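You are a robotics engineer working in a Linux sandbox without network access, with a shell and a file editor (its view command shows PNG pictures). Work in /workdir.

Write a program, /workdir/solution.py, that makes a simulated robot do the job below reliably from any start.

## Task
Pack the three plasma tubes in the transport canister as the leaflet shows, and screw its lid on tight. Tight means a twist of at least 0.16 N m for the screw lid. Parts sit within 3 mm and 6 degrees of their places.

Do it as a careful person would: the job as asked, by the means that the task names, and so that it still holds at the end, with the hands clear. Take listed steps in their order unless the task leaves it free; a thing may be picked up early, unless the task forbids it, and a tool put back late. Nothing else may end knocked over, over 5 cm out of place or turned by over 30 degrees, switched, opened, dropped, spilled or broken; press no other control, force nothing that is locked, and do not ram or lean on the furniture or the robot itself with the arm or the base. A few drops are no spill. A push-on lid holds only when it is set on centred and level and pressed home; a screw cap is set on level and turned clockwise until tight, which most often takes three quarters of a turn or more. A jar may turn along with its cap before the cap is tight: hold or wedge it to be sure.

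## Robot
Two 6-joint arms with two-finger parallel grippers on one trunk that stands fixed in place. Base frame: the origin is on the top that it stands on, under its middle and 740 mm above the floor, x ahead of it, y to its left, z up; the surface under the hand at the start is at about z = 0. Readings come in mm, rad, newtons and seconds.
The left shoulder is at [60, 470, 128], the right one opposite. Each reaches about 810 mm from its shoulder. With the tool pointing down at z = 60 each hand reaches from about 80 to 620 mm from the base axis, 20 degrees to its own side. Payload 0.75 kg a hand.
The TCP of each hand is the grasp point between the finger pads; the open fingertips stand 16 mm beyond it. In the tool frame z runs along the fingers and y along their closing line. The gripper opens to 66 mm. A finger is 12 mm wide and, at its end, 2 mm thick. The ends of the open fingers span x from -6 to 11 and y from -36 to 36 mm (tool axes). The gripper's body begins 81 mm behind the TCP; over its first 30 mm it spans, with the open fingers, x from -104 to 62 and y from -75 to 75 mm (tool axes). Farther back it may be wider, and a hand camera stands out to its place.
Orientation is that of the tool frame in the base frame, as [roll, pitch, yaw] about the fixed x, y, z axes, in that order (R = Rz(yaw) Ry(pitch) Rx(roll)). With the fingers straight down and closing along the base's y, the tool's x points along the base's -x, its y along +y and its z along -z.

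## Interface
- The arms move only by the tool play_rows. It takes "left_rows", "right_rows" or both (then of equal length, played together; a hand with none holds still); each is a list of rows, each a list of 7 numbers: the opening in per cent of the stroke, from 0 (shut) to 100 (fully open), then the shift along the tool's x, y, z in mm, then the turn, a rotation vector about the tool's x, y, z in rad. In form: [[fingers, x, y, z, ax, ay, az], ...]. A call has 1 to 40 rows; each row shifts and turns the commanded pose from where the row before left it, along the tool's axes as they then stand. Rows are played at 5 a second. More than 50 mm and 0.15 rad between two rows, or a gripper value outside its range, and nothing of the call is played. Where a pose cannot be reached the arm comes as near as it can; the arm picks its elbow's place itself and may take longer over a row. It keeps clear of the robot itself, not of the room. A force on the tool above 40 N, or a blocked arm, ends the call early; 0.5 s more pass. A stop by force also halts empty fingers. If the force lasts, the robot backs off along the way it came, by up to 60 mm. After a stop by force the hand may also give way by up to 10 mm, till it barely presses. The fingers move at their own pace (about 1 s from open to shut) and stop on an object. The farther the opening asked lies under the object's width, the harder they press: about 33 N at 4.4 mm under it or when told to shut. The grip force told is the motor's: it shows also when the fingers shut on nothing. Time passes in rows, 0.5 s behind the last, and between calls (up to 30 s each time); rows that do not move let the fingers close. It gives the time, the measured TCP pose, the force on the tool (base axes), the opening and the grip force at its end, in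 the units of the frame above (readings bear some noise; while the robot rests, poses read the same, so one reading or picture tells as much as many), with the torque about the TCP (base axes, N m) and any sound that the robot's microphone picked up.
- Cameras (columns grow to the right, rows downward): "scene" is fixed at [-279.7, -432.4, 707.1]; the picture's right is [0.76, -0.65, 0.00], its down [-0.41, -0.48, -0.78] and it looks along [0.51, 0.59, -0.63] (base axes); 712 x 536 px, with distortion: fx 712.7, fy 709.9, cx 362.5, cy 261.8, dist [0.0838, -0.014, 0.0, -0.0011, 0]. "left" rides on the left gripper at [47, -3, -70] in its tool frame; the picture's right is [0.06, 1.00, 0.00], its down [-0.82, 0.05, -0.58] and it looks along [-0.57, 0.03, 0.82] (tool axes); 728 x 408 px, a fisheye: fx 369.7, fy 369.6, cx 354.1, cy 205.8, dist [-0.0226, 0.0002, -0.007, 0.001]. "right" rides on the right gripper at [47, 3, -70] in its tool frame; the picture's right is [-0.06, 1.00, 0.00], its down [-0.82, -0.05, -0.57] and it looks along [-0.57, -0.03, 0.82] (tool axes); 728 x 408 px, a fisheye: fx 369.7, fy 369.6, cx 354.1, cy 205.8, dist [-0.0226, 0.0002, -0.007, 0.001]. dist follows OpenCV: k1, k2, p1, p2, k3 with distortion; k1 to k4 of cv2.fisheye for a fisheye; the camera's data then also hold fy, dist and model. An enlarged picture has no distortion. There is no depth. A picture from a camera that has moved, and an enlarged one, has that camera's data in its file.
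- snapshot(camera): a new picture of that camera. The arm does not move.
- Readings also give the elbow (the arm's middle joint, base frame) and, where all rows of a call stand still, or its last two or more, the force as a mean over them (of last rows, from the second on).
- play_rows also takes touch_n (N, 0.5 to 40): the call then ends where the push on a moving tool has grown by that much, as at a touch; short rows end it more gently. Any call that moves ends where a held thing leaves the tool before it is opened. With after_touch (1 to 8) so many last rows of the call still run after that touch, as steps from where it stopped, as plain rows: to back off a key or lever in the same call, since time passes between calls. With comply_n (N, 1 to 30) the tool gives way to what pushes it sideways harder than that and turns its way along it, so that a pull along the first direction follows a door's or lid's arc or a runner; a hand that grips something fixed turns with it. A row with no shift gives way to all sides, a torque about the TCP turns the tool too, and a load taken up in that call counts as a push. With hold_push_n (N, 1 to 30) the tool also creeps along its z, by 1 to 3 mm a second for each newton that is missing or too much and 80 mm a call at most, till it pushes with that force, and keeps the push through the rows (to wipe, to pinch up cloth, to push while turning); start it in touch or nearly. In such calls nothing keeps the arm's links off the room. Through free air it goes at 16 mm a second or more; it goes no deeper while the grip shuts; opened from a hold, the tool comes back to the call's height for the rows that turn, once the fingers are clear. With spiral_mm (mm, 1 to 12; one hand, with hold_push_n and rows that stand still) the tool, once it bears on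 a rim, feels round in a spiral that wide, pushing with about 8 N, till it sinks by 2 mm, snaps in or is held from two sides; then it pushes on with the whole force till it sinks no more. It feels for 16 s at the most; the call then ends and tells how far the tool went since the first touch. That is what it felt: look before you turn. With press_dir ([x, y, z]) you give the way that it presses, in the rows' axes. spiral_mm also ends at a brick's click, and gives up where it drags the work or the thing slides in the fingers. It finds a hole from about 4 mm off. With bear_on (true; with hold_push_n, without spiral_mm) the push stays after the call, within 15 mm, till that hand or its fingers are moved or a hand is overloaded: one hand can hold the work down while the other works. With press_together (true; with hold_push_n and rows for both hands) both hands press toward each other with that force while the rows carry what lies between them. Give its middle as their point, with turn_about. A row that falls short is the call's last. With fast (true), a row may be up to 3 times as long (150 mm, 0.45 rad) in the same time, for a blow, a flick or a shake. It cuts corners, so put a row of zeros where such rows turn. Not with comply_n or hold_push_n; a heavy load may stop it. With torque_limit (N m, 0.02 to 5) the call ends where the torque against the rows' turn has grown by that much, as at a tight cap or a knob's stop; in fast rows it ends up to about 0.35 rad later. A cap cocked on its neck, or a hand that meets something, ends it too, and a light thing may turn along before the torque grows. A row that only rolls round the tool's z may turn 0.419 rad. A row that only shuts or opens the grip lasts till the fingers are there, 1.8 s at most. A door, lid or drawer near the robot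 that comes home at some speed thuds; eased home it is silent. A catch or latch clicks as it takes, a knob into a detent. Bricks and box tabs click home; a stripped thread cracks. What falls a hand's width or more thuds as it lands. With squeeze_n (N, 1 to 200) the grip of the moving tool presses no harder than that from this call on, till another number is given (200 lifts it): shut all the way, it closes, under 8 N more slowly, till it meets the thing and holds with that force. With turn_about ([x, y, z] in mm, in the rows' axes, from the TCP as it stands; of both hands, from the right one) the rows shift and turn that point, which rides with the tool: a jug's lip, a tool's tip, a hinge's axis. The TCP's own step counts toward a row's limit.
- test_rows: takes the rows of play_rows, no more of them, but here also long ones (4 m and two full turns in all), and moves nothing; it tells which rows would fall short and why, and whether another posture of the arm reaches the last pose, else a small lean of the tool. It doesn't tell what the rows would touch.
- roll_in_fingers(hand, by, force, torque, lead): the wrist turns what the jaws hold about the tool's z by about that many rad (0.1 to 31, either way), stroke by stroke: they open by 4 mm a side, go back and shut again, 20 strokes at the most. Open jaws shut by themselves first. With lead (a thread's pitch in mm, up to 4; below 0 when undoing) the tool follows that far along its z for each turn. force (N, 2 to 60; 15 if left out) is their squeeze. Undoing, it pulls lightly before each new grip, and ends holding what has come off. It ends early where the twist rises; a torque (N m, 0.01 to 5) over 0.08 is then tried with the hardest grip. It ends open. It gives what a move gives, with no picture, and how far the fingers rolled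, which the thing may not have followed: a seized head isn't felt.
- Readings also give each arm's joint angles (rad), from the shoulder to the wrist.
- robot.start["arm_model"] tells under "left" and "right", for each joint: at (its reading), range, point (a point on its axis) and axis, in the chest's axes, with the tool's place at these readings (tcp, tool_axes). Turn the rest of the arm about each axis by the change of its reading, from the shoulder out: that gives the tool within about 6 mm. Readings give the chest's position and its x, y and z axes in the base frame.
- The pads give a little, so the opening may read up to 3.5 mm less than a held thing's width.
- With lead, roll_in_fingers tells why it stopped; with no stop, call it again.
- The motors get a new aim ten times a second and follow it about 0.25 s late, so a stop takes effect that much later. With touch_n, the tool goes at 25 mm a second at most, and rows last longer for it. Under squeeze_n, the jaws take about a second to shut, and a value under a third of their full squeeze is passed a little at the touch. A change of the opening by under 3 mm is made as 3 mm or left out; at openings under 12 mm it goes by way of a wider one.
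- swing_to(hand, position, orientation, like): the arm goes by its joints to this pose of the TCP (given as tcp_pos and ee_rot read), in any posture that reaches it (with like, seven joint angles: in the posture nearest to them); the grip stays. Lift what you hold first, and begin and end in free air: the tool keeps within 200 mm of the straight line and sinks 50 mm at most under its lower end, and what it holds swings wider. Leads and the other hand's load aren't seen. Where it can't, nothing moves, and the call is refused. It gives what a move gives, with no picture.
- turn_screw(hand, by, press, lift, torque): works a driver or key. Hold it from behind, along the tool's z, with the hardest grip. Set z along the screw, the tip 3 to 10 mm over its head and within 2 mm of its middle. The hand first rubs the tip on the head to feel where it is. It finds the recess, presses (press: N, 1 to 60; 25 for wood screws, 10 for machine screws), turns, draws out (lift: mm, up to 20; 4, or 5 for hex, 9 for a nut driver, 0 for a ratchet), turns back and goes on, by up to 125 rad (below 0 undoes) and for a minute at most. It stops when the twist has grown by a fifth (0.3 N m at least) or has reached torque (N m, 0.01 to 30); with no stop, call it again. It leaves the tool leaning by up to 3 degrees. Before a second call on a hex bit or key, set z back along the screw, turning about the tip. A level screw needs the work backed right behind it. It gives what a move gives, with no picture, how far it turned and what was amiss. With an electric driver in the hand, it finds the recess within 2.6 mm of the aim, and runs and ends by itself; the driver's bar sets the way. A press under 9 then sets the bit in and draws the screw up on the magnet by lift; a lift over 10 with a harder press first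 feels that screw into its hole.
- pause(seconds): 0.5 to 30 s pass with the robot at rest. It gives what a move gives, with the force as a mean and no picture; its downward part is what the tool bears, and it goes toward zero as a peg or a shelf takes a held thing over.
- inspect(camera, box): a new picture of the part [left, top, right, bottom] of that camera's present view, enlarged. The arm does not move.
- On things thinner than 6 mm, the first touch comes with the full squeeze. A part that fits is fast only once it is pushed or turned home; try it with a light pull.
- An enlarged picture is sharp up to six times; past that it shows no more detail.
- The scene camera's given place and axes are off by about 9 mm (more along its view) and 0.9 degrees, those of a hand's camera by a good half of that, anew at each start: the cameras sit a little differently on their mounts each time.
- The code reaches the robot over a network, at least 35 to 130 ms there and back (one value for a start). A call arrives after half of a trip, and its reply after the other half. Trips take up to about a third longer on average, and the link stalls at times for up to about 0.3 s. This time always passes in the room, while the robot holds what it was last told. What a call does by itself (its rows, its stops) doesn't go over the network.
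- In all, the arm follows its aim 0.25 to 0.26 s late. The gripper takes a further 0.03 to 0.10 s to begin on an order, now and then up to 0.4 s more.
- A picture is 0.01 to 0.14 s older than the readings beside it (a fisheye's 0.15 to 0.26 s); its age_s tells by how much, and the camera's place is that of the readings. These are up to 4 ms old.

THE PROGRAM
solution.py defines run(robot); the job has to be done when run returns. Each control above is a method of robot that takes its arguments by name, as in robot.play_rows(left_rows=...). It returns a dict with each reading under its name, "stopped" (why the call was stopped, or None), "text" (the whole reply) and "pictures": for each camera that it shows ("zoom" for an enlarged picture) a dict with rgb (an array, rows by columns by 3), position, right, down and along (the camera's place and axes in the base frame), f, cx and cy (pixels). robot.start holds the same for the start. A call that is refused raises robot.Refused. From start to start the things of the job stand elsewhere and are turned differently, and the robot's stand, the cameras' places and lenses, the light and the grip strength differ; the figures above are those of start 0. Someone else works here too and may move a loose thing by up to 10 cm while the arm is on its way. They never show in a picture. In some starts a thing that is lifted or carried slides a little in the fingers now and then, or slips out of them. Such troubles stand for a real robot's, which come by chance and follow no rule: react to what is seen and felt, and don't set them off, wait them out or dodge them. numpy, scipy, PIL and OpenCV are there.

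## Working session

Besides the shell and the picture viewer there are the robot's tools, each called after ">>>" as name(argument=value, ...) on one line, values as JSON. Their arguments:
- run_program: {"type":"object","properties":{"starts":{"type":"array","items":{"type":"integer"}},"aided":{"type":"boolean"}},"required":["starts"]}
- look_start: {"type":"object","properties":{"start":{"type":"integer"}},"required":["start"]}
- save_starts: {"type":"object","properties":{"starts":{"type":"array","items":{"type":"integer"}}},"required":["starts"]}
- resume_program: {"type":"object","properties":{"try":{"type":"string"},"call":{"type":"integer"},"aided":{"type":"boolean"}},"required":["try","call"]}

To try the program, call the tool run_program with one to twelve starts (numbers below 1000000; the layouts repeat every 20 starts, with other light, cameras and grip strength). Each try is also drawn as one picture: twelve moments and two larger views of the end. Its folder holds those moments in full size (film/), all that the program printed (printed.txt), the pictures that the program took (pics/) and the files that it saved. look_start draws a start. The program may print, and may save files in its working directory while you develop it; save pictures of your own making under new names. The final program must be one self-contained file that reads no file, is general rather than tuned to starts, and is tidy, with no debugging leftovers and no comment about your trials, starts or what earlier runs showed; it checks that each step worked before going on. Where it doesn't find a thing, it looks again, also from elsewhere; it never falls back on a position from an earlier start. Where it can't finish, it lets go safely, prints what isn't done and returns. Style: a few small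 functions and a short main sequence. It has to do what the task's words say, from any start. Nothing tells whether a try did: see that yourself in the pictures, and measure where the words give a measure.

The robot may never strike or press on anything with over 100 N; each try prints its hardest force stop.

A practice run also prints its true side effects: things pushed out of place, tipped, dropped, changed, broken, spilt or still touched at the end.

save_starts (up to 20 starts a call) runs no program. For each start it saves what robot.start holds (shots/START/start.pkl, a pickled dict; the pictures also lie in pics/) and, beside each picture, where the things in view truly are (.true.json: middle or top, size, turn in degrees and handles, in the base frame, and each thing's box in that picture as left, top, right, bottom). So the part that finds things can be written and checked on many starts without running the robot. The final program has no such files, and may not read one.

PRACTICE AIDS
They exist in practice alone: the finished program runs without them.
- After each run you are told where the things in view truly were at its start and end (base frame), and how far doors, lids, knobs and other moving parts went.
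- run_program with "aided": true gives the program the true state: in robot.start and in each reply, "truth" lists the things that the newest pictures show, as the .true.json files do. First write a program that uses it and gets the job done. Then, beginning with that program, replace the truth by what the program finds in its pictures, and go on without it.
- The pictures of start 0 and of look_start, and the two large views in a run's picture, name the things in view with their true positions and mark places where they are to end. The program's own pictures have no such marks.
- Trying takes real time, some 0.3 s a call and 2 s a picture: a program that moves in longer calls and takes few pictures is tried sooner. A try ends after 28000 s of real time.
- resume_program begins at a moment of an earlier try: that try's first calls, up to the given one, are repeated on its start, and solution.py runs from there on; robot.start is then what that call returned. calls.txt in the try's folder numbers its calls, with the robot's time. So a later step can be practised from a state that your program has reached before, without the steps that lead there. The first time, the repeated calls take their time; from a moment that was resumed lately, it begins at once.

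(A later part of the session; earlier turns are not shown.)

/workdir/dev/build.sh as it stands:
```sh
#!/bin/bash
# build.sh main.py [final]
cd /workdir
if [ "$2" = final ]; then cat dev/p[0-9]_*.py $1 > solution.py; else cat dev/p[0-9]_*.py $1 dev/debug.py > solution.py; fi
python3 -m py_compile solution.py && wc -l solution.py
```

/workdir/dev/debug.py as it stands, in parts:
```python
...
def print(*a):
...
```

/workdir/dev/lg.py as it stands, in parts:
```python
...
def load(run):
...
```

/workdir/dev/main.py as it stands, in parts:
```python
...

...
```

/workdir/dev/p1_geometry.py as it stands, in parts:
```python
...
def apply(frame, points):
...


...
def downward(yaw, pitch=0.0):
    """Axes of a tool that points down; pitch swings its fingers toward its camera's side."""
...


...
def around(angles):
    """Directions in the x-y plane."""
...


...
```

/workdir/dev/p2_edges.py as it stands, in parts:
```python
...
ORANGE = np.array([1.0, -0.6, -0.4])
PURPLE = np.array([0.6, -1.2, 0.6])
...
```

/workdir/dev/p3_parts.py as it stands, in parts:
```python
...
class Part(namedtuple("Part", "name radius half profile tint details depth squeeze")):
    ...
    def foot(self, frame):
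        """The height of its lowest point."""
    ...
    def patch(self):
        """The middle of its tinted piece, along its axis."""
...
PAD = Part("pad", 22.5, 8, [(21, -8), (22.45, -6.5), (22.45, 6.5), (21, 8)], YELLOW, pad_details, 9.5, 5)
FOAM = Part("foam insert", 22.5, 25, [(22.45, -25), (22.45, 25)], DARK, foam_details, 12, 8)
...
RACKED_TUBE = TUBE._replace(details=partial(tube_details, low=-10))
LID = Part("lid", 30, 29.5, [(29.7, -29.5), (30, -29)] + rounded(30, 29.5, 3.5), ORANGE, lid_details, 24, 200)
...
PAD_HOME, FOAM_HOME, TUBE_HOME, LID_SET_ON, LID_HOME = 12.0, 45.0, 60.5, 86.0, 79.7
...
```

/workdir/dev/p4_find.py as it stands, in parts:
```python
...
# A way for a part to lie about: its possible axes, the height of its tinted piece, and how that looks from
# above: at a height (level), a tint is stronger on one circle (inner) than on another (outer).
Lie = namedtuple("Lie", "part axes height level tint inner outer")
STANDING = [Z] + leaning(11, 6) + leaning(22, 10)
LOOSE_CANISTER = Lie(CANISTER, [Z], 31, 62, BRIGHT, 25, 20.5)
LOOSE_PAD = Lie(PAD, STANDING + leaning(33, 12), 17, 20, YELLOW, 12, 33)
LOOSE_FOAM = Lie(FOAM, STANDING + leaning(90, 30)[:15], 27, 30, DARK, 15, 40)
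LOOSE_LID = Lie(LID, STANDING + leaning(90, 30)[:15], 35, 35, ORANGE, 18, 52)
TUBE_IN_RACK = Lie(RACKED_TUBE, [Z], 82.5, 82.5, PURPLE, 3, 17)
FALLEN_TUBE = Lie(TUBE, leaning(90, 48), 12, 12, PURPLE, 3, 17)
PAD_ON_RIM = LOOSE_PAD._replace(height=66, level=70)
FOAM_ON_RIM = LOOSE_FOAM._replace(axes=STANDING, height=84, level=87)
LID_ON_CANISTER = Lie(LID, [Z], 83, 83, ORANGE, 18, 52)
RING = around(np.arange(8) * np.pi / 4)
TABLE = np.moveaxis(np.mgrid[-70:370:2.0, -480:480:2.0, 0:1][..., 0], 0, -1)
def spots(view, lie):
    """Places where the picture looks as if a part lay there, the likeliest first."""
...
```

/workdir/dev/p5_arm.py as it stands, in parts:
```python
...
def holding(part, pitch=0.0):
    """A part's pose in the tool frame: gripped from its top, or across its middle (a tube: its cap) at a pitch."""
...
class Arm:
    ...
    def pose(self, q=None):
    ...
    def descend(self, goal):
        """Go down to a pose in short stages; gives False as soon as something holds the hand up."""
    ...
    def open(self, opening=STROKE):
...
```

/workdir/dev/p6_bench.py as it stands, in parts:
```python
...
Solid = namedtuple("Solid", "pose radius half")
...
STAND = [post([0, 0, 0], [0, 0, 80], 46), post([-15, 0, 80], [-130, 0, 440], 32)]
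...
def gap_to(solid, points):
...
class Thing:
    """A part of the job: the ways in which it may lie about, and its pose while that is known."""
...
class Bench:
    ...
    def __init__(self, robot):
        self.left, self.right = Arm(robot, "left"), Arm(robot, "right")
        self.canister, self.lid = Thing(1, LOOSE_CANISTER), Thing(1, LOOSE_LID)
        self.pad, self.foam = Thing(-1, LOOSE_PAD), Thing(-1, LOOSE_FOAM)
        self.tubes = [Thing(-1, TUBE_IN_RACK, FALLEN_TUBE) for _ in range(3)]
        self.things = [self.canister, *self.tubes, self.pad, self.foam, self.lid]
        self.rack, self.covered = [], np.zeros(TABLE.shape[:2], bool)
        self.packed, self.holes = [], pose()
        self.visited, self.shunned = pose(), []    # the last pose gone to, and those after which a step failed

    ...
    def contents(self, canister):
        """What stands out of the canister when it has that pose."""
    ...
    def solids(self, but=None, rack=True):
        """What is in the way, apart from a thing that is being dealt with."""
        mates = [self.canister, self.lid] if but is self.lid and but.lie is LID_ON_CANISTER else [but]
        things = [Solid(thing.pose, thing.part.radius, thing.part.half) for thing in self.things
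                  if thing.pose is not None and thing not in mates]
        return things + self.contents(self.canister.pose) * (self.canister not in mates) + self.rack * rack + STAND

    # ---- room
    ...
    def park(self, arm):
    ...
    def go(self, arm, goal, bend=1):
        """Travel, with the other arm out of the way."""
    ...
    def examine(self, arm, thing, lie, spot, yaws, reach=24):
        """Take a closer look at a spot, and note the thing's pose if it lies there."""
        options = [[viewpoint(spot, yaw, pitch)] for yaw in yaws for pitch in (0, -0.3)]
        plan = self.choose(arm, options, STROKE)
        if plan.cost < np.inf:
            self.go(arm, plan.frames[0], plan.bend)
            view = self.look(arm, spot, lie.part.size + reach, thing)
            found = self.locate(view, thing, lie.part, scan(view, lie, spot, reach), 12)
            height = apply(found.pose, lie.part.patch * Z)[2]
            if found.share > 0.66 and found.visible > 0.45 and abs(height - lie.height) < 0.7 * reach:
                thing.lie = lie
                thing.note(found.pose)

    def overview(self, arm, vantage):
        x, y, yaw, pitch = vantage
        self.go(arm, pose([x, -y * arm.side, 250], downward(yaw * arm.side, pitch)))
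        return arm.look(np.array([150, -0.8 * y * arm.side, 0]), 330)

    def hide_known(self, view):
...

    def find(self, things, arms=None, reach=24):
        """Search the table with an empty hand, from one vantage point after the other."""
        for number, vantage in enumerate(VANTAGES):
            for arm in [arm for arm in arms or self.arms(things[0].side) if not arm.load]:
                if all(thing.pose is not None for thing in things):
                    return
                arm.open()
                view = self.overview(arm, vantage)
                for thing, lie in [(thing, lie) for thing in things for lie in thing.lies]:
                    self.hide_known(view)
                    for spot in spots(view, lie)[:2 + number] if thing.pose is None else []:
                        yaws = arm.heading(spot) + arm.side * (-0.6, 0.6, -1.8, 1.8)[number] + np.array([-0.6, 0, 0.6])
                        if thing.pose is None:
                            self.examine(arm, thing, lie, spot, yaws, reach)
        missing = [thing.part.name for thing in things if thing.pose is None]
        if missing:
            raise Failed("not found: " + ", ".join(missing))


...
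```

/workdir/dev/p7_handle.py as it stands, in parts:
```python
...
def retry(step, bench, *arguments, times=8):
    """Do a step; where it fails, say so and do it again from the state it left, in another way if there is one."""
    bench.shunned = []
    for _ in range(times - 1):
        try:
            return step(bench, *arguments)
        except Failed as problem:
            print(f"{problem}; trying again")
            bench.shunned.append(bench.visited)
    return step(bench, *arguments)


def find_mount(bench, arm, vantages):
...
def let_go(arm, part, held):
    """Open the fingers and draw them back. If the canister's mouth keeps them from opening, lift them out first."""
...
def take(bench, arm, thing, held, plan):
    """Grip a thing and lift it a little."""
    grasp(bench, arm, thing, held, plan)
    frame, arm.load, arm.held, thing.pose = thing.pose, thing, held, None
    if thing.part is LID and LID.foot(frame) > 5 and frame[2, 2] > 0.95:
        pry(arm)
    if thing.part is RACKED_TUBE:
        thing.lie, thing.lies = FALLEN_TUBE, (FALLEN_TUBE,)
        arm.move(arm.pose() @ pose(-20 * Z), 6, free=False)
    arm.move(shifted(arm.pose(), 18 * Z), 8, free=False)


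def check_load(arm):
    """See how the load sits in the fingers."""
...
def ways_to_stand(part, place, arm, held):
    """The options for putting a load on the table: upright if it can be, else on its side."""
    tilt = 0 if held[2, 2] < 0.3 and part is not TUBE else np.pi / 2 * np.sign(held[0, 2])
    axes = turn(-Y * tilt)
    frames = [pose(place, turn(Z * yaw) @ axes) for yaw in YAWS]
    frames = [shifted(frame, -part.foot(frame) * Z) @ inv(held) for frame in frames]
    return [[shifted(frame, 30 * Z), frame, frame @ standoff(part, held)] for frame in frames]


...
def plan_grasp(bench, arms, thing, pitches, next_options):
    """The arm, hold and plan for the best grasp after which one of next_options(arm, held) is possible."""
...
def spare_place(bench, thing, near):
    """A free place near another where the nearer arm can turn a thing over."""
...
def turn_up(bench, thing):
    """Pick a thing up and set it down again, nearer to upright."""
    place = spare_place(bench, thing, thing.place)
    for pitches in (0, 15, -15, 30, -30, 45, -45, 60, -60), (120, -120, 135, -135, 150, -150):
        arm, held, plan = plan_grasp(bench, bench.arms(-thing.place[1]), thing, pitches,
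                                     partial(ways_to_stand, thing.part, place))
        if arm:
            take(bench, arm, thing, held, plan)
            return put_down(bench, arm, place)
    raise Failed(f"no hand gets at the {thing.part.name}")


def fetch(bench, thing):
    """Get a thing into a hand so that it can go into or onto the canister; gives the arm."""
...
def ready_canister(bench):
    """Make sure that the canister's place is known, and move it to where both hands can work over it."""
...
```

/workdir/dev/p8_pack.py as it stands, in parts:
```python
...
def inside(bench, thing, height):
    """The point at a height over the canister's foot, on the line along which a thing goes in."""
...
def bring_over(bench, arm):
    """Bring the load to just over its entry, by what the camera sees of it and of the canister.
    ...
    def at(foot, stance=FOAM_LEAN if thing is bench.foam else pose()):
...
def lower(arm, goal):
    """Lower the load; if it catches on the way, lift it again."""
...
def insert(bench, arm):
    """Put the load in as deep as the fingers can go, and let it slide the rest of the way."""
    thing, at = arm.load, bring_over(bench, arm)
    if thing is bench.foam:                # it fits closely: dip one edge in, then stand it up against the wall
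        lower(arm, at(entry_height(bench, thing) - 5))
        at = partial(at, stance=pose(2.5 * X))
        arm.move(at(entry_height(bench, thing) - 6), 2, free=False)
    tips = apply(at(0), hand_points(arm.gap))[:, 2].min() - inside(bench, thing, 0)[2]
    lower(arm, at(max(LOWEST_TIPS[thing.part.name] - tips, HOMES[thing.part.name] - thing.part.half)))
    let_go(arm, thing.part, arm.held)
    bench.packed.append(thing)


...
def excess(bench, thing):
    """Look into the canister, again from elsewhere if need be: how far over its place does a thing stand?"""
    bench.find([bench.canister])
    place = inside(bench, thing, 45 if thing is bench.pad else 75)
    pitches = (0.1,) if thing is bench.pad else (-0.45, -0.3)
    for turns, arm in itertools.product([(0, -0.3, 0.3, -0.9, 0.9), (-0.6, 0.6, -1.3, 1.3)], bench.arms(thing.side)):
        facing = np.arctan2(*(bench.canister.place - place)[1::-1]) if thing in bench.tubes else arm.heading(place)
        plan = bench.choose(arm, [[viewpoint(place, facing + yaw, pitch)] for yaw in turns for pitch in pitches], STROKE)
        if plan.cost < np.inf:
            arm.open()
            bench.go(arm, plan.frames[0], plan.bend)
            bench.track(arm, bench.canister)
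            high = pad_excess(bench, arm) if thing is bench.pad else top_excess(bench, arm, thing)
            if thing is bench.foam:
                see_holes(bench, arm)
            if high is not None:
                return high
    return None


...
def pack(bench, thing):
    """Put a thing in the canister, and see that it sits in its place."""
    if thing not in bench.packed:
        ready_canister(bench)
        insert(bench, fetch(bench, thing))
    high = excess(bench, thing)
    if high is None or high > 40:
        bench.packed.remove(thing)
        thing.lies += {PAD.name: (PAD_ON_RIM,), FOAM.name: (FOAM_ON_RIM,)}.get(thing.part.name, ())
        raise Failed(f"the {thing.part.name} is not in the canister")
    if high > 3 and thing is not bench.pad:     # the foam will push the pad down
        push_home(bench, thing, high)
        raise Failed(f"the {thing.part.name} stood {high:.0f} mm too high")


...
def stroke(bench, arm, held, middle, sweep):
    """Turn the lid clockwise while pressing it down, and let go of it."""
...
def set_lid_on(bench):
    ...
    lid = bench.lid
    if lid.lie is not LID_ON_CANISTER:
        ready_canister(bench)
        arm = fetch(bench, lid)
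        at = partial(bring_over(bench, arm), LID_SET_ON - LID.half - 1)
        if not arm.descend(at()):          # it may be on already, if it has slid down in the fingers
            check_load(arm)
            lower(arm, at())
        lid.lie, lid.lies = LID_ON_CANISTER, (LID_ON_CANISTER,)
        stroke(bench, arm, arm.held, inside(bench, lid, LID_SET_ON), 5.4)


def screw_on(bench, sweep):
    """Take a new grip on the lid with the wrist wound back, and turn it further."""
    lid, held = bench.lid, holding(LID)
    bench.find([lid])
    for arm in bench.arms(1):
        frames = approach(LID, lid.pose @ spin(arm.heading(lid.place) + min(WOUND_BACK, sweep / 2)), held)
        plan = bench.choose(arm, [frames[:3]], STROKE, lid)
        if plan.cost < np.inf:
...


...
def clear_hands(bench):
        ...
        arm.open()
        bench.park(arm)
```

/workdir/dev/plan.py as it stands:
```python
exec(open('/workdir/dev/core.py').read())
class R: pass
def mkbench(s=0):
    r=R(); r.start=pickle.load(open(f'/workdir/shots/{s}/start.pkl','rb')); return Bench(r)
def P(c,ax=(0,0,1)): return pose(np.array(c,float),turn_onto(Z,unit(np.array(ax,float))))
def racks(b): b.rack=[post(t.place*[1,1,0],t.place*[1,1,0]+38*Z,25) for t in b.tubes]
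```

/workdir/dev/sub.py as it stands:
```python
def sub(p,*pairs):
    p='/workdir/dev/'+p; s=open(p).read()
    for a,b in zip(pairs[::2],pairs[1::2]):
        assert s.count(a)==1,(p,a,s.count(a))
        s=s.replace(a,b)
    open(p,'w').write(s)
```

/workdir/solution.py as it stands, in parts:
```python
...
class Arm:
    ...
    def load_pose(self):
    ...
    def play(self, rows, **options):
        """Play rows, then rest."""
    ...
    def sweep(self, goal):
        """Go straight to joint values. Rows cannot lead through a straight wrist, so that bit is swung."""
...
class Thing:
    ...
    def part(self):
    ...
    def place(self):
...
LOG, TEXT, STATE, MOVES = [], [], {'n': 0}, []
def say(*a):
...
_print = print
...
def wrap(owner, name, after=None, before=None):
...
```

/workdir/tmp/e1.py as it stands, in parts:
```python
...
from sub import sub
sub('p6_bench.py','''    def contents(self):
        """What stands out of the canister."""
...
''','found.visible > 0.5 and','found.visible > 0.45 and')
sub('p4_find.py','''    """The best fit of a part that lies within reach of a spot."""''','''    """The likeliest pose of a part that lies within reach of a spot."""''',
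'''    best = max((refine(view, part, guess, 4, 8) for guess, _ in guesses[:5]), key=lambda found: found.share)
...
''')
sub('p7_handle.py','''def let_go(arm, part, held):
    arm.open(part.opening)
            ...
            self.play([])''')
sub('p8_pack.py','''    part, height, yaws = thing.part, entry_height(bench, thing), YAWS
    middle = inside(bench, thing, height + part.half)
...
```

View /workdir/tmp/s.png

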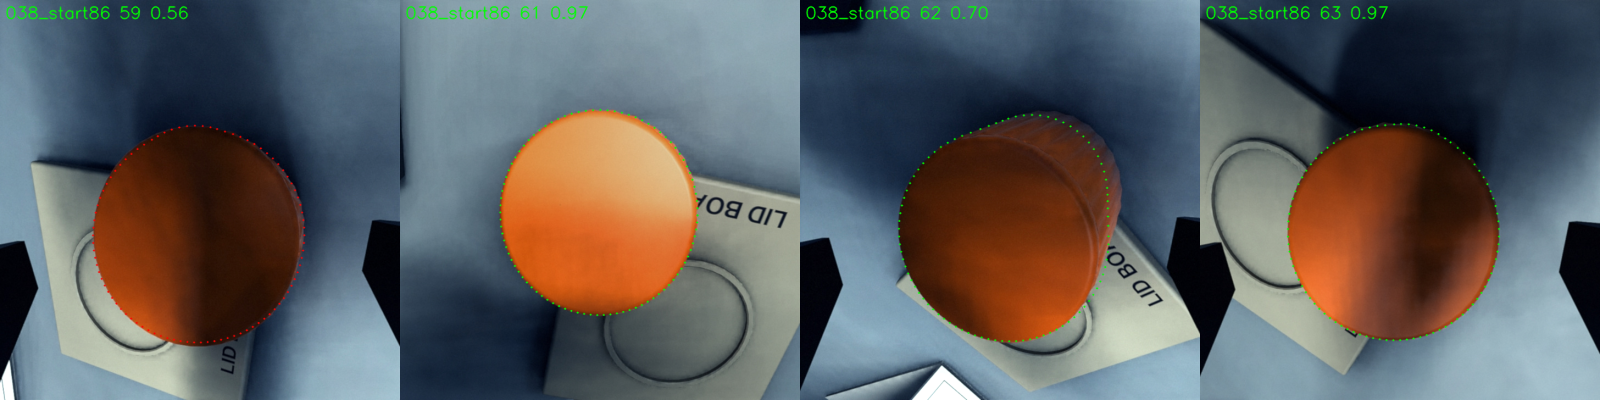

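```bash
cd /workdir/dev && python3 - <<'E'
from sub import sub
sub('p6_bench.py','found.share > 0.66 and','found.share > 0.75 and')
sub('p8_pack.py','''        at = partial(bring_over(bench, arm), LID_SET_ON - LID.half - 1)
        if not arm.descend(at()):          # it may be on already, if it has slid down in the fingers
            check_load(arm)
            lower(arm, at())
''','''        if not arm.descend(bring_over(bench, arm)(LID_SET_ON - LID.half - 1)):
            check_load(arm)                # it has slid down in the fingers, or the turn will centre it
''')
E
cd ..; grep -H "left the fingers" runs/0*/say.txt | cut -c1-120; grep -l "left the fingers\|slipped" runs/0*/printed.txt
```

```text
runs/033_start74/say.txt:[112 p34 t238] PRINT the pad has left the fingers; trying again
runs/033_start76/say.txt:[88 p30 t188] PRINT the pad has left the fingers; trying again
runs/033_start74/printed.txt
runs/033_start76/printed.txt
```

```bash
cd /workdir && cat > dev/inject.py <<'E'


# ---- development only: let the load fall once, to practise the recovery
def _inject(robot):
    seed = int(abs(robot.start['left_tcp_pos'][0]) * 10 + abs(robot.start['right_tcp_pos'][1]) * 10) + SALT
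    rng = np.random.default_rng(seed)
    plan = dict(part=rng.choice(PARTS), skip=0, when=rng.choice(WHENS), done=False)
    if plan['part'] == 'tube': plan['skip'] = rng.integers(0, 3)
    _print('inject', plan['part'], plan['skip'], plan['when'])
    def due(arm, when):
        return (not plan['done'] and arm.load and arm.load.part.name == plan['part'] and when == plan['when']
                and STATE['takes'].get(plan['part'], 0) > plan['skip'])
    def drop(arm):
        plan['done'] = True; say('DROP at', arm.load_pose()[:3, 3])
        arm.opening = min(arm.gap + 5, 66); load, arm.load = arm.load, None; arm.play([]); arm.load = load; arm.opening = 0.0; arm.play([])
    STATE['takes'] = {}
    def taken(r, b, arm, thing, *a):
        STATE['takes'][thing.part.name] = STATE['takes'].get(thing.part.name, 0) + 1
        if due(arm, 'take'): drop(arm)
    wrap(None, 'take', taken)
    def before_sweep(arm, goal):
        if due(arm, 'lift'): drop(arm)
        if due(arm, 'mid'):
            plan['done'] = True; arm.sweep((arm.q + goal) / 2); drop(arm)
    wrap(Arm, 'sweep', None, before_sweep)
    wrap(None, 'check_load', None, lambda arm: drop(arm) if due(arm, 'look') else None)
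    wrap(Arm, 'settle', None, lambda arm, g: drop(arm) if due(arm, 'over') else None)
    wrap(Arm, 'move', lambda r, arm, g, *a, **k: drop(arm) if due(arm, 'high') and STATE.get('step') and not a and norm((arm.load_pose()[:2, 3] - STATE['bench'].canister.place[:2])) < 25 else None)
wrap(None, 'survey', None, lambda b: STATE.update(bench=b))
_run2 = run
def run(robot):
    _inject(robot); _run2(robot)
E
dev/build.sh dev/main.py; cat dev/inject.py >> solution.py; echo "SALT=0; PARTS=['tube','tube','tube','foam insert','lid']; WHENS=['take','lift','mid','look','high']" >> solution.py; python3 -m py_compile solution.py
```

```text
1673 solution.py
```

>>> run_program(starts=[1,3,8,10,14,16,18,19,20,22,24,25], aided=true)

```text
start 1: the program ran to its end; ended at 1250 s after 445 calls; force stops 0; side effects: none; picture: runs/040_start1/film.png
truly, at the start (base frame, mm): transport canister middle [171.0, -18.0, 31.0], turned -104.0 degrees; absorbent pad middle [112.0, 268.0, 18.0], turned -95.0 degrees; foam insert middle [234.0, 326.0, 25.0], turned 176.0 degrees; plasma tube middle [105.0, 199.0, 51.0], turned -95.0 degrees; plasma tube middle [145.0, 195.0, 51.0], turned -95.0 degrees; plasma tube middle [185.0, 192.0, 51.0], turned -95.0 degrees; screw lid middle [130.0, -248.0, 41.0], turned -73.0 degrees; canister leaflet middle [383.0, 17.0, 133.0], turned -93.0 degrees; lid board middle [126.0, -206.0, 7.0], turned -117.0 degrees; tube board middle [144.0, 235.0, 19.0], turned -95.0 degrees
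truly, at the end (base frame, mm): transport canister middle [174.0, -17.0, 31.0], turned -104.0 degrees; foam insert middle [174.0, -17.0, 45.0], turned -166.0 degrees; plasma tube middle [105.0, 199.0, 51.0], turned -95.0 degrees; plasma tube middle [186.0, -20.0, 61.0], turned -95.0 degrees; plasma tube middle [159.0, 53.0, 41.0], turned -109.0 degrees; screw lid middle [130.0, -248.0, 41.0], turned -73.0 degrees; tube board middle [144.0, 235.0, 19.0], turned -95.0 degrees; lid board middle [126.0, -206.0, 7.0], turned -117.0 degrees
inject tube 1 look
the tube has left the fingers; trying again
not found: tube; trying again
not found: tube; trying again
not found: tube; trying again
not found: tube; trying again
not found: tube; trying again
not found: tube; trying again
Stopped: not found: tube. Not done: put tube 2 in; put tube 3 in; set the lid on; screw the lid further; screw the lid down; tighten the lid; check the lid.

start 3: the program ran to its end; ended at 498 s after 254 calls; force stops 0; side effects: none; picture: runs/040_start3/film.png
truly, at the start (base frame, mm): transport canister middle [117.0, -16.0, 31.0], turned -97.0 degrees; absorbent pad middle [20.0, 264.0, 18.0], turned 94.0 degrees; foam insert middle [203.0, 276.0, 30.0], turned 45.0 degrees; plasma tube middle [63.0, 170.0, 51.0], turned -90.0 degrees; plasma tube middle [103.0, 170.0, 51.0], turned -90.0 degrees; plasma tube middle [143.0, 170.0, 51.0], turned -90.0 degrees; screw lid middle [160.0, -145.0, 38.0], turned -35.0 degrees; tube board middle [98.0, 210.0, 19.0], turned -90.0 degrees; canister leaflet middle [399.0, 15.0, 133.0], turned -106.0 degrees
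truly, at the end (base frame, mm): transport canister middle [114.0, -13.0, 31.0], turned -98.0 degrees; absorbent pad middle [115.0, -14.0, 12.0], turned 102.0 degrees; foam insert middle [115.0, -13.0, 45.0], turned -28.0 degrees; plasma tube middle [109.0, -3.0, 61.0], turned -90.0 degrees; plasma tube middle [109.0, -23.0, 61.0], turned -107.0 degrees; plasma tube middle [127.0, -13.0, 61.0], turned -89.0 degrees; screw lid middle [150.0, -355.0, 30.0], turned 73.0 degrees; tube board middle [98.0, 210.0, 19.0], turned -90.0 degrees; lid board middle [108.0, -186.0, 7.0], turned -123.0 degrees; canister leaflet middle [400.0, 15.0, 133.0], turned -106.0 degrees
inject lid 0 lift
the lid has left the fingers; trying again
no hand gets at the lid; trying again
no hand gets at the lid; trying again
no hand gets at the lid; trying again
no hand gets at the lid; trying again
no hand gets at the lid; trying again
no hand gets at the lid; trying again
Stopped: no hand gets at the lid. Not done: set the lid on; screw the lid further; screw the lid down; tighten the lid; check the lid.

start 8: the program ran to its end; ended at 1021 s after 377 calls; force stops 0; side effects: none; picture: runs/040_start8/film.png
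truly, at the start (base frame, mm): transport canister middle [162.0, 31.0, 31.0], turned -67.0 degrees; absorbent pad middle [141.0, 259.0, 17.0], turned 109.0 degrees; foam insert middle [274.0, 290.0, 25.0], turned 178.0 degrees; plasma tube middle [64.0, 152.0, 51.0], turned -102.0 degrees; plasma tube middle [103.0, 144.0, 51.0], turned -102.0 degrees; plasma tube middle [142.0, 136.0, 51.0], turned -102.0 degrees; screw lid middle [167.0, -134.0, 30.0], turned 175.0 degrees; canister leaflet middle [452.0, -41.0, 133.0], turned -77.0 degrees; lid board middle [146.0, -223.0, 7.0], turned -95.0 degrees; tube board middle [106.0, 184.0, 19.0], turned -102.0 degrees
truly, at the end (base frame, mm): transport canister middle [161.0, 31.0, 31.0], turned -66.0 degrees; absorbent pad middle [162.0, 31.0, 12.0], turned 50.0 degrees; foam insert middle [161.0, 31.0, 45.0], turned 150.0 degrees; plasma tube middle [64.0, 152.0, 51.0], turned -102.0 degrees; plasma tube middle [103.0, 144.0, 51.0], turned -139.0 degrees; plasma tube middle [142.0, 136.0, 51.0], turned -102.0 degrees; screw lid middle [167.0, -134.0, 30.0], turned 175.0 degrees; lid board middle [146.0, -223.0, 7.0], turned -95.0 degrees; tube board middle [106.0, 184.0, 19.0], turned -102.0 degrees; canister leaflet middle [452.0, -41.0, 133.0], turned -77.0 degrees
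inject tube 0 lift
the tube has left the fingers; trying again
not found: tube; trying again
not found: tube; trying again
not found: tube; trying again
not found: tube; trying again
not found: tube; trying again
not found: tube; trying again
Stopped: not found: tube. Not done: put tube 1 in; put tube 2 in; put tube 3 in; set the lid on; screw the lid further; screw the lid down; tighten the lid; check the lid.

start 10: the program ran to its end; ended at 1028 s after 370 calls; force stops 0; side effects: none; picture: runs/040_start10/film.png
truly, at the start (base frame, mm): transport canister middle [184.0, 6.0, 31.0], turned -82.0 degrees; absorbent pad middle [77.0, 278.0, 18.0], turned 103.0 degrees; foam insert middle [258.0, 293.0, 25.0], turned 90.0 degrees; plasma tube middle [113.0, 170.0, 51.0], turned -90.0 degrees; plasma tube middle [153.0, 170.0, 51.0], turned -90.0 degrees; plasma tube middle [193.0, 170.0, 51.0], turned -90.0 degrees; screw lid middle [173.0, -202.0, 36.0], turned 42.0 degrees; canister leaflet middle [401.0, -25.0, 133.0], turned -96.0 degrees; lid board middle [98.0, -176.0, 7.0], turned -75.0 degrees; tube board middle [148.0, 210.0, 19.0], turned -90.0 degrees
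truly, at the end (base frame, mm): transport canister middle [182.0, 7.0, 31.0], turned -82.0 degrees; foam insert middle [182.0, 6.0, 45.0], turned 106.0 degrees; plasma tube middle [113.0, 170.0, 51.0], turned -90.0 degrees; plasma tube middle [153.0, 170.0, 51.0], turned -90.0 degrees; plasma tube middle [193.0, 170.0, 51.0], turned -90.0 degrees; screw lid middle [173.0, -202.0, 36.0], turned 42.0 degrees; tube board middle [148.0, 210.0, 19.0], turned -90.0 degrees; lid board middle [98.0, -176.0, 7.0], turned -75.0 degrees; canister leaflet middle [401.0, -25.0, 133.0], turned -96.0 degrees
inject tube 0 take
the tube has left the fingers; trying again
not found: tube; trying again
not found: tube; trying again
not found: tube; trying again
not found: tube; trying again
not found: tube; trying again
not found: tube; trying again
Stopped: not found: tube. Not done: put tube 1 in; put tube 2 in; put tube 3 in; set the lid on; screw the lid further; screw the lid down; tighten the lid; check the lid.

start 14: the program ran to its end; ended at 1009 s after 415 calls; force stops 0; side effects: none; picture: runs/040_start14/film.png
truly, at the start (base frame, mm): transport canister middle [146.0, 59.0, 31.0], turned -87.0 degrees; absorbent pad middle [33.0, 186.0, 17.0], turned 175.0 degrees; foam insert middle [168.0, 372.0, 25.0], turned -3.0 degrees; plasma tube middle [87.0, 193.0, 51.0], turned -84.0 degrees; plasma tube middle [127.0, 197.0, 51.0], turned -84.0 degrees; plasma tube middle [167.0, 201.0, 51.0], turned -84.0 degrees; screw lid middle [54.0, -89.0, 37.0], turned -166.0 degrees; tube board middle [118.0, 236.0, 19.0], turned -84.0 degrees
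truly, at the end (base frame, mm): transport canister middle [141.0, 32.0, 31.0], turned -87.0 degrees; foam insert middle [141.0, 32.0, 45.0], turned -35.0 degrees; plasma tube middle [134.0, 22.0, 61.0], turned -82.0 degrees; plasma tube middle [153.0, 31.0, 61.0], turned -84.0 degrees; plasma tube middle [136.0, 43.0, 61.0], turned -100.0 degrees; screw lid middle [54.0, -89.0, 37.0], turned -166.0 degrees; tube board middle [118.0, 236.0, 19.0], turned -84.0 degrees; lid board middle [62.0, -157.0, 7.0], turned -125.0 degrees
inject tube 2 high
the left arm was stopped; trying again
the foam insert is not where it was; trying again
the tube has left the fingers; trying again
not found: tube; trying again
not found: tube; trying again
not found: tube; trying again
not found: tube; trying again
not found: tube; trying again
not found: tube; trying again
Stopped: not found: tube. Not done: put tube 3 in; set the lid on; screw the lid further; screw the lid down; tighten the lid; check the lid.

start 16: the program ran to its end; ended at 763 s after 380 calls; force stops 0; side effects: none; picture: runs/040_start16/film.png
truly, at the start (base frame, mm): transport canister middle [140.0, 2.0, 31.0], turned -104.0 degrees; absorbent pad middle [85.0, 229.0, 18.0], turned -82.0 degrees; foam insert middle [269.0, 235.0, 25.0], turned -66.0 degrees; plasma tube middle [95.0, 160.0, 51.0], turned -82.0 degrees; plasma tube middle [135.0, 165.0, 51.0], turned -82.0 degrees; plasma tube middle [174.0, 171.0, 51.0], turned -82.0 degrees; screw lid middle [89.0, -220.0, 41.0], turned -30.0 degrees; canister leaflet middle [383.0, -36.0, 133.0], turned -96.0 degrees; tube board middle [124.0, 204.0, 19.0], turned -82.0 degrees; lid board middle [114.0, -198.0, 7.0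], turned -76.0 degrees
truly, at the end (base frame, mm): transport canister middle [137.0, -5.0, 31.0], turned -157.0 degrees; absorbent pad middle [137.0, -6.0, 12.0], turned -121.0 degrees; foam insert middle [137.0, -6.0, 45.0], turned -77.0 degrees; plasma tube middle [126.0, -8.0, 61.0], turned -133.0 degrees; plasma tube middle [145.0, -15.0, 61.0], turned -133.0 degrees; plasma tube middle [141.0, 6.0, 61.0], turned -149.0 degrees; screw lid middle [137.0, -5.0, 80.0], turned 104.0 degrees; tube board middle [124.0, 204.0, 19.0], turned -82.0 degrees; lid board middle [121.0, -197.0, 7.0], turned -86.0 degrees; canister leaflet middle [383.0, -36.0, 133.0], turned -96.0 degrees
inject foam insert 0 lift
the foam insert has left the fingers; trying again
The canister is packed and its lid is tight.

start 18: the program ran to its end; ended at 1284 s after 465 calls; force stops 0; side effects: none; picture: runs/040_start18/film.png
truly, at the start (base frame, mm): transport canister middle [146.0, 54.0, 31.0], turned -119.0 degrees; absorbent pad middle [106.0, 338.0, 17.0], turned -115.0 degrees; foam insert middle [208.0, 324.0, 30.0], turned -13.0 degrees; plasma tube middle [63.0, 220.0, 51.0], turned -90.0 degrees; plasma tube middle [103.0, 220.0, 51.0], turned -90.0 degrees; plasma tube middle [143.0, 220.0, 51.0], turned -90.0 degrees; screw lid middle [103.0, -133.0, 41.0], turned -116.0 degrees; tube board middle [98.0, 260.0, 19.0], turned -90.0 degrees
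truly, at the end (base frame, mm): transport canister middle [141.0, 31.0, 31.0], turned -119.0 degrees; absorbent pad middle [141.0, 31.0, 12.0], turned -70.0 degrees; foam insert middle [140.0, 30.0, 45.0], turned -62.0 degrees; plasma tube middle [63.0, 220.0, 51.0], turned -94.0 degrees; plasma tube middle [103.0, 220.0, 51.0], turned -90.0 degrees; plasma tube middle [150.0, 24.0, 61.0], turned -75.0 degrees; screw lid middle [103.0, -133.0, 41.0], turned -116.0 degrees; tube board middle [98.0, 260.0, 19.0], turned -90.0 degrees; lid board middle [55.0, -128.0, 7.0], turned -94.0 degrees
inject tube 1 take
the tube has left the fingers; trying again
not found: tube; trying again
not found: tube; trying again
not found: tube; trying again
not found: tube; trying again
not found: tube; trying again
not found: tube; trying again
Stopped: not found: tube. Not done: put tube 2 in; put tube 3 in; set the lid on; screw the lid further; screw the lid down; tighten the lid; check the lid.

start 19: the program ran to its end; ended at 772 s after 386 calls; force stops 0; side effects: none; picture: runs/040_start19/film.png
truly, at the start (base frame, mm): transport canister middle [134.0, 26.0, 31.0], turned -62.0 degrees; absorbent pad middle [7.0, 259.0, 16.0], turned 173.0 degrees; foam insert middle [200.0, 306.0, 25.0], turned 158.0 degrees; plasma tube middle [63.0, 170.0, 51.0], turned -90.0 degrees; plasma tube middle [103.0, 170.0, 51.0], turned -90.0 degrees; plasma tube middle [143.0, 170.0, 51.0], turned -90.0 degrees; screw lid middle [49.0, -191.0, 35.0], turned -135.0 degrees; canister leaflet middle [370.0, 83.0, 133.0], turned -95.0 degrees
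truly, at the end (base frame, mm): transport canister middle [133.0, 23.0, 31.0], turned -116.0 degrees; foam insert middle [134.0, 23.0, 45.0], turned 63.0 degrees; screw lid middle [133.0, 23.0, 80.0], turned -32.0 degrees; tube board middle [98.0, 210.0, 19.0], turned -90.0 degrees; lid board middle [127.0, -142.0, 7.0], turned -98.0 degrees; canister leaflet middle [370.0, 83.0, 133.0], turned -95.0 degrees
inject foam insert 0 take
the pad is not where it was; trying again
the foam insert has left the fingers; trying again
The canister is packed and its lid is tight.

start 20: the program ran to its end; ended at 1499 s after 609 calls; force stops 0; side effects: none; picture: runs/040_start20/film.png
truly, at the start (base frame, mm): transport canister middle [179.0, 17.0, 31.0], turned -112.0 degrees; absorbent pad middle [112.0, 249.0, 18.0], turned -91.0 degrees; foam insert middle [262.0, 267.0, 25.0], turned 132.0 degrees; plasma tube middle [110.0, 179.0, 51.0], turned -91.0 degrees; plasma tube middle [150.0, 178.0, 51.0], turned -91.0 degrees; plasma tube middle [190.0, 177.0, 51.0], turned -91.0 degrees; screw lid middle [245.0, -232.0, 30.0], turned 177.0 degrees; canister leaflet middle [429.0, -20.0, 133.0], turned -111.0 degrees; lid board middle [142.0, -187.0, 7.0], turned -99.0 degrees; tube board middle [146.0, 218.0, 19.0], turned -91.0 degrees
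truly, at the end (base frame, mm): transport canister middle [181.0, 19.0, 31.0], turned -113.0 degrees; absorbent pad middle [180.0, 19.0, 12.0], turned -108.0 degrees; foam insert middle [181.0, 20.0, 45.0], turned 109.0 degrees; plasma tube middle [192.0, 24.0, 61.0], turned -79.0 degrees; plasma tube middle [172.0, 28.0, 61.0], turned -80.0 degrees; plasma tube middle [179.0, 8.0, 61.0], turned -107.0 degrees; screw lid middle [181.0, 19.0, 86.0], turned 77.0 degrees; tube board middle [146.0, 218.0, 19.0], turned -91.0 degrees; lid board middle [142.0, -187.0, 7.0], turned -99.0 degrees
inject lid 0 high
the foam insert is not where it was; trying again
the lid has left the fingers; trying again
not found: lid; trying again
not found: lid; trying again
not found: lid; trying again
not found: lid; trying again
not found: lid; trying again
not found: lid; trying again
Stopped: not found: lid. Not done: set the lid on; screw the lid further; screw the lid down; tighten the lid; check the lid.

start 22: the program ran to its end; ended at 1149 s after 421 calls; force stops 0; side effects: none; picture: runs/040_start22/film.png
truly, at the start (base frame, mm): transport canister middle [101.0, -89.0, 31.0], turned -127.0 degrees; absorbent pad middle [43.0, 230.0, 18.0], turned 20.0 degrees; foam insert middle [175.0, 271.0, 30.0], turned -48.0 degrees; plasma tube middle [88.0, 132.0, 51.0], turned -87.0 degrees; plasma tube middle [128.0, 134.0, 51.0], turned -87.0 degrees; plasma tube middle [168.0, 136.0, 51.0], turned -87.0 degrees; screw lid middle [131.0, -206.0, 34.0], turned -111.0 degrees; canister leaflet middle [355.0, -152.0, 133.0], turned -84.0 degrees; tube board middle [121.0, 174.0, 19.0], turned -87.0 degrees; lid board middle [51.0, -278.0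, 7.0], turned -78.0 degrees
truly, at the end (base frame, mm): transport canister middle [107.0, -39.0, 31.0], turned -127.0 degrees; foam insert middle [107.0, -38.0, 45.0], turned -57.0 degrees; plasma tube middle [88.0, 131.0, 51.0], turned -79.0 degrees; plasma tube middle [128.0, 134.0, 51.0], turned -87.0 degrees; plasma tube middle [168.0, 136.0, 51.0], turned -87.0 degrees; screw lid middle [131.0, -206.0, 34.0], turned -111.0 degrees; lid board middle [51.0, -278.0, 7.0], turned -78.0 degrees; tube board middle [121.0, 174.0, 19.0], turned -87.0 degrees; canister leaflet middle [385.0, -142.0, 133.0], turned -89.0 degrees
inject tube 0 take
the tube has left the fingers; trying again
not found: tube; trying again
not found: tube; trying again
not found: tube; trying again
not found: tube; trying again
not found: tube; trying again
not found: tube; trying again
Stopped: not found: tube. Not done: put tube 1 in; put tube 2 in; put tube 3 in; set the lid on; screw the lid further; screw the lid down; tighten the lid; check the lid.

start 24: the program ran to its end; ended at 1702 s after 640 calls; force stops 0; side effects: none; picture: runs/040_start24/film.png
truly, at the start (base frame, mm): transport canister middle [138.0, 3.0, 31.0], turned -81.0 degrees; absorbent pad middle [25.0, 285.0, 15.0], turned -113.0 degrees; foam insert middle [229.0, 280.0, 25.0], turned -86.0 degrees; plasma tube middle [40.0, 155.0, 51.0], turned -98.0 degrees; plasma tube middle [80.0, 149.0, 51.0], turned -98.0 degrees; plasma tube middle [119.0, 143.0, 51.0], turned -98.0 degrees; screw lid middle [57.0, -234.0, 41.0], turned -101.0 degrees; canister leaflet middle [368.0, 79.0, 133.0], turned -90.0 degrees; lid board middle [51.0, -180.0, 7.0], turned -56.0 degrees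; tube board middle [80.0, 189.0, 19.0], turned -98.0 degrees
truly, at the end (base frame, mm): transport canister middle [138.0, 2.0, 31.0], turned -81.0 degrees; absorbent pad middle [138.0, 2.0, 12.0], turned 139.0 degrees; foam insert middle [132.0, 4.0, 80.0], turned -124.0 degrees; plasma tube middle [40.0, 155.0, 51.0], turned -98.0 degrees; plasma tube middle [80.0, 149.0, 51.0], turned -98.0 degrees; plasma tube middle [119.0, 143.0, 51.0], turned -98.0 degrees; screw lid middle [57.0, -234.0, 41.0], turned -101.0 degrees; tube board middle [80.0, 189.0, 19.0], turned -98.0 degrees; lid board middle [51.0, -180.0, 7.0], turned -56.0 degrees; canister leaflet middle [425.0, 66.0, 133.0], turned -88.0 degrees
inject foam insert 0 high
the foam insert has left the fingers; trying again
not found: foam insert; trying again
not found: foam insert; trying again
not found: foam insert; trying again
not found: foam insert; trying again
not found: foam insert; trying again
not found: foam insert; trying again
Stopped: not found: foam insert. Not done: put the foam insert in; put tube 1 in; put tube 2 in; put tube 3 in; set the lid on; screw the lid further; screw the lid down; tighten the lid; check the lid.

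start 25: the program ran to its end; ended at 1126 s after 415 calls; force stops 0; side effects: none; picture: runs/040_start25/film.png
truly, at the start (base frame, mm): transport canister middle [112.0, -29.0, 31.0], turned -83.0 degrees; absorbent pad middle [55.0, 135.0, 15.0], turned 136.0 degrees; foam insert middle [173.0, 279.0, 25.0], turned 34.0 degrees; plasma tube middle [112.0, 108.0, 51.0], turned -96.0 degrees; plasma tube middle [151.0, 104.0, 51.0], turned -96.0 degrees; plasma tube middle [191.0, 100.0, 51.0], turned -96.0 degrees; screw lid middle [78.0, -293.0, 37.0], turned -110.0 degrees; canister leaflet middle [380.0, 60.0, 133.0], turned -91.0 degrees; tube board middle [151.0, 144.0, 19.0], turned -96.0 degrees; lid board middle [29.0, -246.0, 7.0], turned -81.0 degrees
truly, at the end (base frame, mm): transport canister middle [115.0, -29.0, 31.0], turned -82.0 degrees; foam insert middle [115.0, -28.0, 45.0], turned 45.0 degrees; plasma tube middle [128.0, 63.0, 41.0], turned -96.0 degrees; plasma tube middle [151.0, 104.0, 51.0], turned -96.0 degrees; plasma tube middle [191.0, 100.0, 51.0], turned -96.0 degrees; screw lid middle [78.0, -293.0, 37.0], turned -110.0 degrees; lid board middle [29.0, -246.0, 7.0], turned -81.0 degrees; tube board middle [151.0, 144.0, 19.0], turned -96.0 degrees; canister leaflet middle [404.0, 56.0, 133.0], turned -96.0 degrees
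inject tube 0 mid
the tube has left the fingers; trying again
not found: tube; trying again
not found: tube; trying again
not found: tube; trying again
not found: tube; trying again
not found: tube; trying again
not found: tube; trying again
Stopped: not found: tube. Not done: put tube 1 in; put tube 2 in; put tube 3 in; set the lid on; screw the lid further; screw the lid down; tighten the lid; check the lid.
```

```bash
cd /workdir/dev && python3 - <<'E'
from sub import sub
sub('p4_find.py','''is stronger on one circle (inner) than on another (outer).
Lie = namedtuple("Lie", "part axes height level tint inner outer")''','''is stronger on one circle (inner) than on another (outer).
# A part that is perched lies on the canister.
Lie = namedtuple("Lie", "part axes height level tint inner outer perched", defaults=[False])''',
'''TUBE_IN_RACK = Lie(RACKED_TUBE, [Z], 82.5, 82.5, PURPLE, 3, 17)''','''STANDING_TUBE = Lie(RACKED_TUBE, [Z], 80, 80, PURPLE, 3, 17)''',
'''PAD_ON_RIM = LOOSE_PAD._replace(height=66, level=70)
FOAM_ON_RIM = LOOSE_FOAM._replace(axes=STANDING, height=84, level=87)
LID_ON_CANISTER = Lie(LID, [Z], 83, 83, ORANGE, 18, 52)
''','''PAD_ON_RIM = LOOSE_PAD._replace(height=66, level=70, perched=True)
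FOAM_ON_RIM = LOOSE_FOAM._replace(axes=STANDING, height=80, level=84, perched=True)
TUBE_ON_FOAM = STANDING_TUBE._replace(height=142, level=142, perched=True)
LID_ON_TUBES = LOOSE_LID._replace(axes=STANDING, height=115, level=115, perched=True)
LID_ON_CANISTER = LOOSE_LID._replace(axes=[Z], height=83, level=83, perched=True)
''')
sub('p6_bench.py','''Thing(1, LOOSE_CANISTER), Thing(1, LOOSE_LID)
        self.pad, self.foam = Thing(-1, LOOSE_PAD), Thing(-1, LOOSE_FOAM)
        self.tubes = [Thing(-1, TUBE_IN_RACK, FALLEN_TUBE) for _ in range(3)]''','''Thing(1, LOOSE_CANISTER), Thing(1, LOOSE_LID, LID_ON_CANISTER, LID_ON_TUBES)
        self.pad, self.foam = Thing(-1, LOOSE_PAD, PAD_ON_RIM), Thing(-1, LOOSE_FOAM, FOAM_ON_RIM)
        self.tubes = [Thing(-1, STANDING_TUBE, FALLEN_TUBE, TUBE_ON_FOAM) for _ in range(3)]''',
'''        mates = [self.canister, self.lid] if but is self.lid and but.lie is LID_ON_CANISTER else [but]
        things = [Solid(thing.pose, thing.part.radius, thing.part.half) for thing in self.things
                  if thing.pose is not None and thing not in mates]
        return things + self.contents(self.canister.pose) * (self.canister not in mates) + self.rack * rack + STAND
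''','''        things = [Solid(thing.pose, thing.part.radius, thing.part.half) for thing in self.things
                  if thing.pose is not None and thing is not but]
        return things + self.contents(self.canister.pose) * (but is not self.canister) + self.rack * rack + STAND
''',
'''            height = apply(found.pose, lie.part.patch * Z)[2]
            if found.share > 0.75 and found.visible > 0.45 and abs(height - lie.height) < 0.7 * reach:
''','''            patch = apply(found.pose, lie.part.patch * Z)
            alone = lie.perched or all(gap_to(solid, patch) > 0 for solid in self.solids(rack=False))
            if alone and found.share > 0.75 and found.visible > 0.45 and abs(patch[2] - lie.height) < 0.7 * reach:
''',
'''    def find(self, things''','''    def likely_spots(self, view, lie):
        if lie.perched and self.canister.pose is not None:
            return [self.canister.place * [1, 1, 0] + lie.height * Z]
        self.hide_known(view)
        return spots(view, lie)

    def find(self, things''',
'''                    self.hide_known(view)
                    for spot in spots(view, lie)[:2 + number] if''','''                    for spot in self.likely_spots(view, lie)[:2 + number] if''')
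sub('p7_handle.py','''LID.foot(frame) > 5 and''','''5 < LID.foot(frame) < 25 and''',
'''        thing.lie, thing.lies = FALLEN_TUBE, (FALLEN_TUBE,)
''','''        thing.lie = FALLEN_TUBE
''',
'''held[2, 2] < 0.3 and part''','''held[2, 2] < -0.3 and part''',
'''(120, -120, 135, -135, 150, -150):''','''(120, -120, 135, -135, 150, -150), (90, -90):''')
sub('p8_pack.py','''    let_go(arm, thing.part, arm.held)
    bench.packed.append(thing)
''','''    let_go(arm, thing.part, arm.held)
''',
'''        insert(bench, fetch(bench, thing))
    high = excess(bench, thing)
    if high is None or high > 40:
        bench.packed.remove(thing)
        thing.lies += {PAD.name: (PAD_ON_RIM,), FOAM.name: (FOAM_ON_RIM,)}.get(thing.part.name, ())
''','''        arm = fetch(bench, thing)
        try:
            insert(bench, arm)
        finally:                           # if it slipped out over the canister, it may be in it all the same
            if not arm.load and norm((arm.load_pose()[:3, 3] - bench.canister.place)[:2]) < 45:
                bench.packed.append(thing)
    high = excess(bench, thing)
    if high is None or high > (22 if thing is bench.foam else 40):
        bench.packed.remove(thing)
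''',
'''    if lid.lie is not LID_ON_CANISTER:
        ready_canister(bench)
        arm = fetch(bench, lid)
        if not arm.descend(bring_over(bench, arm)(LID_SET_ON - LID.half - 1)):
            check_load(arm)                # it has slid down in the fingers, or the turn will centre it
        lid.lie, lid.lies = LID_ON_CANISTER, (LID_ON_CANISTER,)
        stroke(bench, arm, arm.held, inside(bench, lid, LID_SET_ON), 5.4)
''','''    if not any(arm.load for arm in bench.arms(1)):
        bench.find([lid])
    if lid.lie is LID_ON_CANISTER:
        return screw_on(bench, 5.4)
    ready_canister(bench)
    arm = fetch(bench, lid)
    if not arm.descend(bring_over(bench, arm)(LID_SET_ON - LID.half - 1)):
        check_load(arm)                    # it has slid down in the fingers, or the turn will centre it
    lid.lie = LID_ON_CANISTER
    stroke(bench, arm, arm.held, inside(bench, lid, LID_SET_ON), 5.4)
''',
'''    lid, held = bench.lid, holding(LID)
    bench.find([lid])
''','''    lid, held = bench.lid, holding(LID)
    lid.lies, bench.canister.pose = (LID_ON_CANISTER,), None     # from now on the lid stands for both
    bench.find([lid])
''')
E
grep -n "TUBE_IN_RACK" *.py; cd ..; grep "see lid" runs/040_start3/say.txt | tail -2 | cut -c1-200; cat > tmp/cover.py <<'E'
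exec(open('/workdir/dev/plan.py').read())
from multiprocessing import Pool
b=mkbench(0); b.canister.pose=pose([150,0,31])
def one(a):
    name,x,y,yaw=a
    thing={'lid':b.lid,'foam':b.foam,'tube':b.tubes[0]}[name]
    if name=='tube': thing.lie=FALLEN_TUBE
    thing.pose=P((x,y,thing.part.radius),around(np.array(yaw)))
    arms=b.arms(-y); r='-'
    arm,_,plan=plan_grasp(b,arms,thing,(30,45,60) if name=='tube' else (0,),partial(ways_in,b,thing))
    if arm: r='F'
    else:
        place=spare_place(b,thing,thing.place)
        for k,pitches in enumerate([(0,15,-15,30,-30,45,-45,60,-60),(120,-120,135,-135,150,-150),(90,-90)]):
            arm,_,plan=plan_grasp(b,arms,thing,pitches,partial(ways_to_stand,thing.part,place))
            if arm: r='123'[k]; break
    thing.pose=None
    return r
name=sys.argv[1]; ys=eval(sys.argv[2]); xs=(10,80,150,220,290)
with Pool(2) as p:
    for x in xs:
        print(x,'  '.join(''.join(p.map(one,[(name,x,y,yaw) for yaw in np.arange(6)*np.pi/3+0.2])) for y in ys),flush=True)
E
time python3 tmp/cover.py lid "(-400,-355,-300,-200,-100)"
```

```text
[239 p58 t461]   see lid [ 162.9 -145.9   38. ] ax[0.19 0.3  0.93] 0.97 1.00  T[160.0, -145.0, 38.0] t21 y-35.0
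[252 p60 t487]   see lid [ 153.9 -355.5   29.1] ax[ 0.96 -0.3  -0.01] 0.99 1.00 FLIP T[150.0, -355.0, 30.0] t90 y73.0
10 ------  ------  111122  111111  122111
80 ------  ------  111121  111111  112111
150 ------  11-22-  111121  111111  112111
220 111211  111211  111111  111111  111111
290 111211  111111  111111  111111  111111
real	0m51.524s
user	1m34.416s
sys	0m1.233s
```

```bash
cd /workdir/dev && python3 - <<'E'
from sub import sub
sub('p8_pack.py','''        finally:                           # if it slipped out over the canister, it may be in it all the same
            if not arm.load and norm((arm.load_pose()[:3, 3] - bench.canister.place)[:2]) < 45:
                bench.packed.append(thing)
''','''        except Failed as problem:
            if arm.load or norm((arm.load_pose()[:3, 3] - bench.canister.place)[:2]) > 45:
                raise
            print(f"{problem}; looking for it in the canister")
        bench.packed.append(thing)
''',
'''            arm.open()
            bench.go(arm, plan.frames[0], plan.bend)
''','''            bench.go(arm, plan.frames[0], plan.bend)
            arm.open()
''',
'''        arm.open()
        bench.park(arm)
''','''        bench.park(arm)
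        arm.open()
''')
sub('p6_bench.py','''                arm.open()
                view = self.overview''','''                view = self.overview''',
'''downward(yaw * arm.side, pitch)))
''','''downward(yaw * arm.side, pitch)))
        arm.open()
''')
E
cd ..; cat tmp/exc.py | head -50
```

```text
exec(open('/workdir/dev/plan.py').read())
import re
_fit=fit; SH=[]
def fit(*a):
    r=_fit(*a); SH.append(int(r.share*100)); return r
for f in sorted(glob.glob('/workdir/runs/03[23]_start*/say.txt')):
    L=pickle.load(open(f.replace('say.txt','log.pkl'),'rb')); b=mkbench(); out=[]; n=0
    for l in open(f):
        if 'STEP tube pack' in l: n+=1
        m=re.match(r'\[\d+ p(\d+) t\d+\]\s+see canister \[(.*?)\]',l)
        if m: b.canister.pose=pose(np.array(m.group(2).split(),float)); pc=int(m.group(1))
        m=re.search(r'holes (\S+)',l)
        if m: b.holes=spin(float(m.group(1))*DEG)
        m=re.search(r'excess (foam insert|tube) (\S+)',l)
        if m:
            v=view_of(L[pc+1]); b.look=lambda *a: v
            b.packed=[b.pad,b.foam]+b.tubes[:n]; t=b.packed[-1]
            h=top_excess(b,None,t)
            away = 25 * unit((b.canister.place - v.eye) * [1, 1, 0]); r=v.tint_at(inside(b, b.foam, 62) + [[-away, away]], BRIGHT)[0]
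            out.append(f"{m.group(1)[0]} {m.group(2)[:4]}>{h if h is None else round(h,1)}"+str([max(SH[:20 if t is b.foam else 2]),max(SH[20 if t is b.foam else 2:]+[0])])); SH.clear()
    print(f.split('/')[-2],*out)
```

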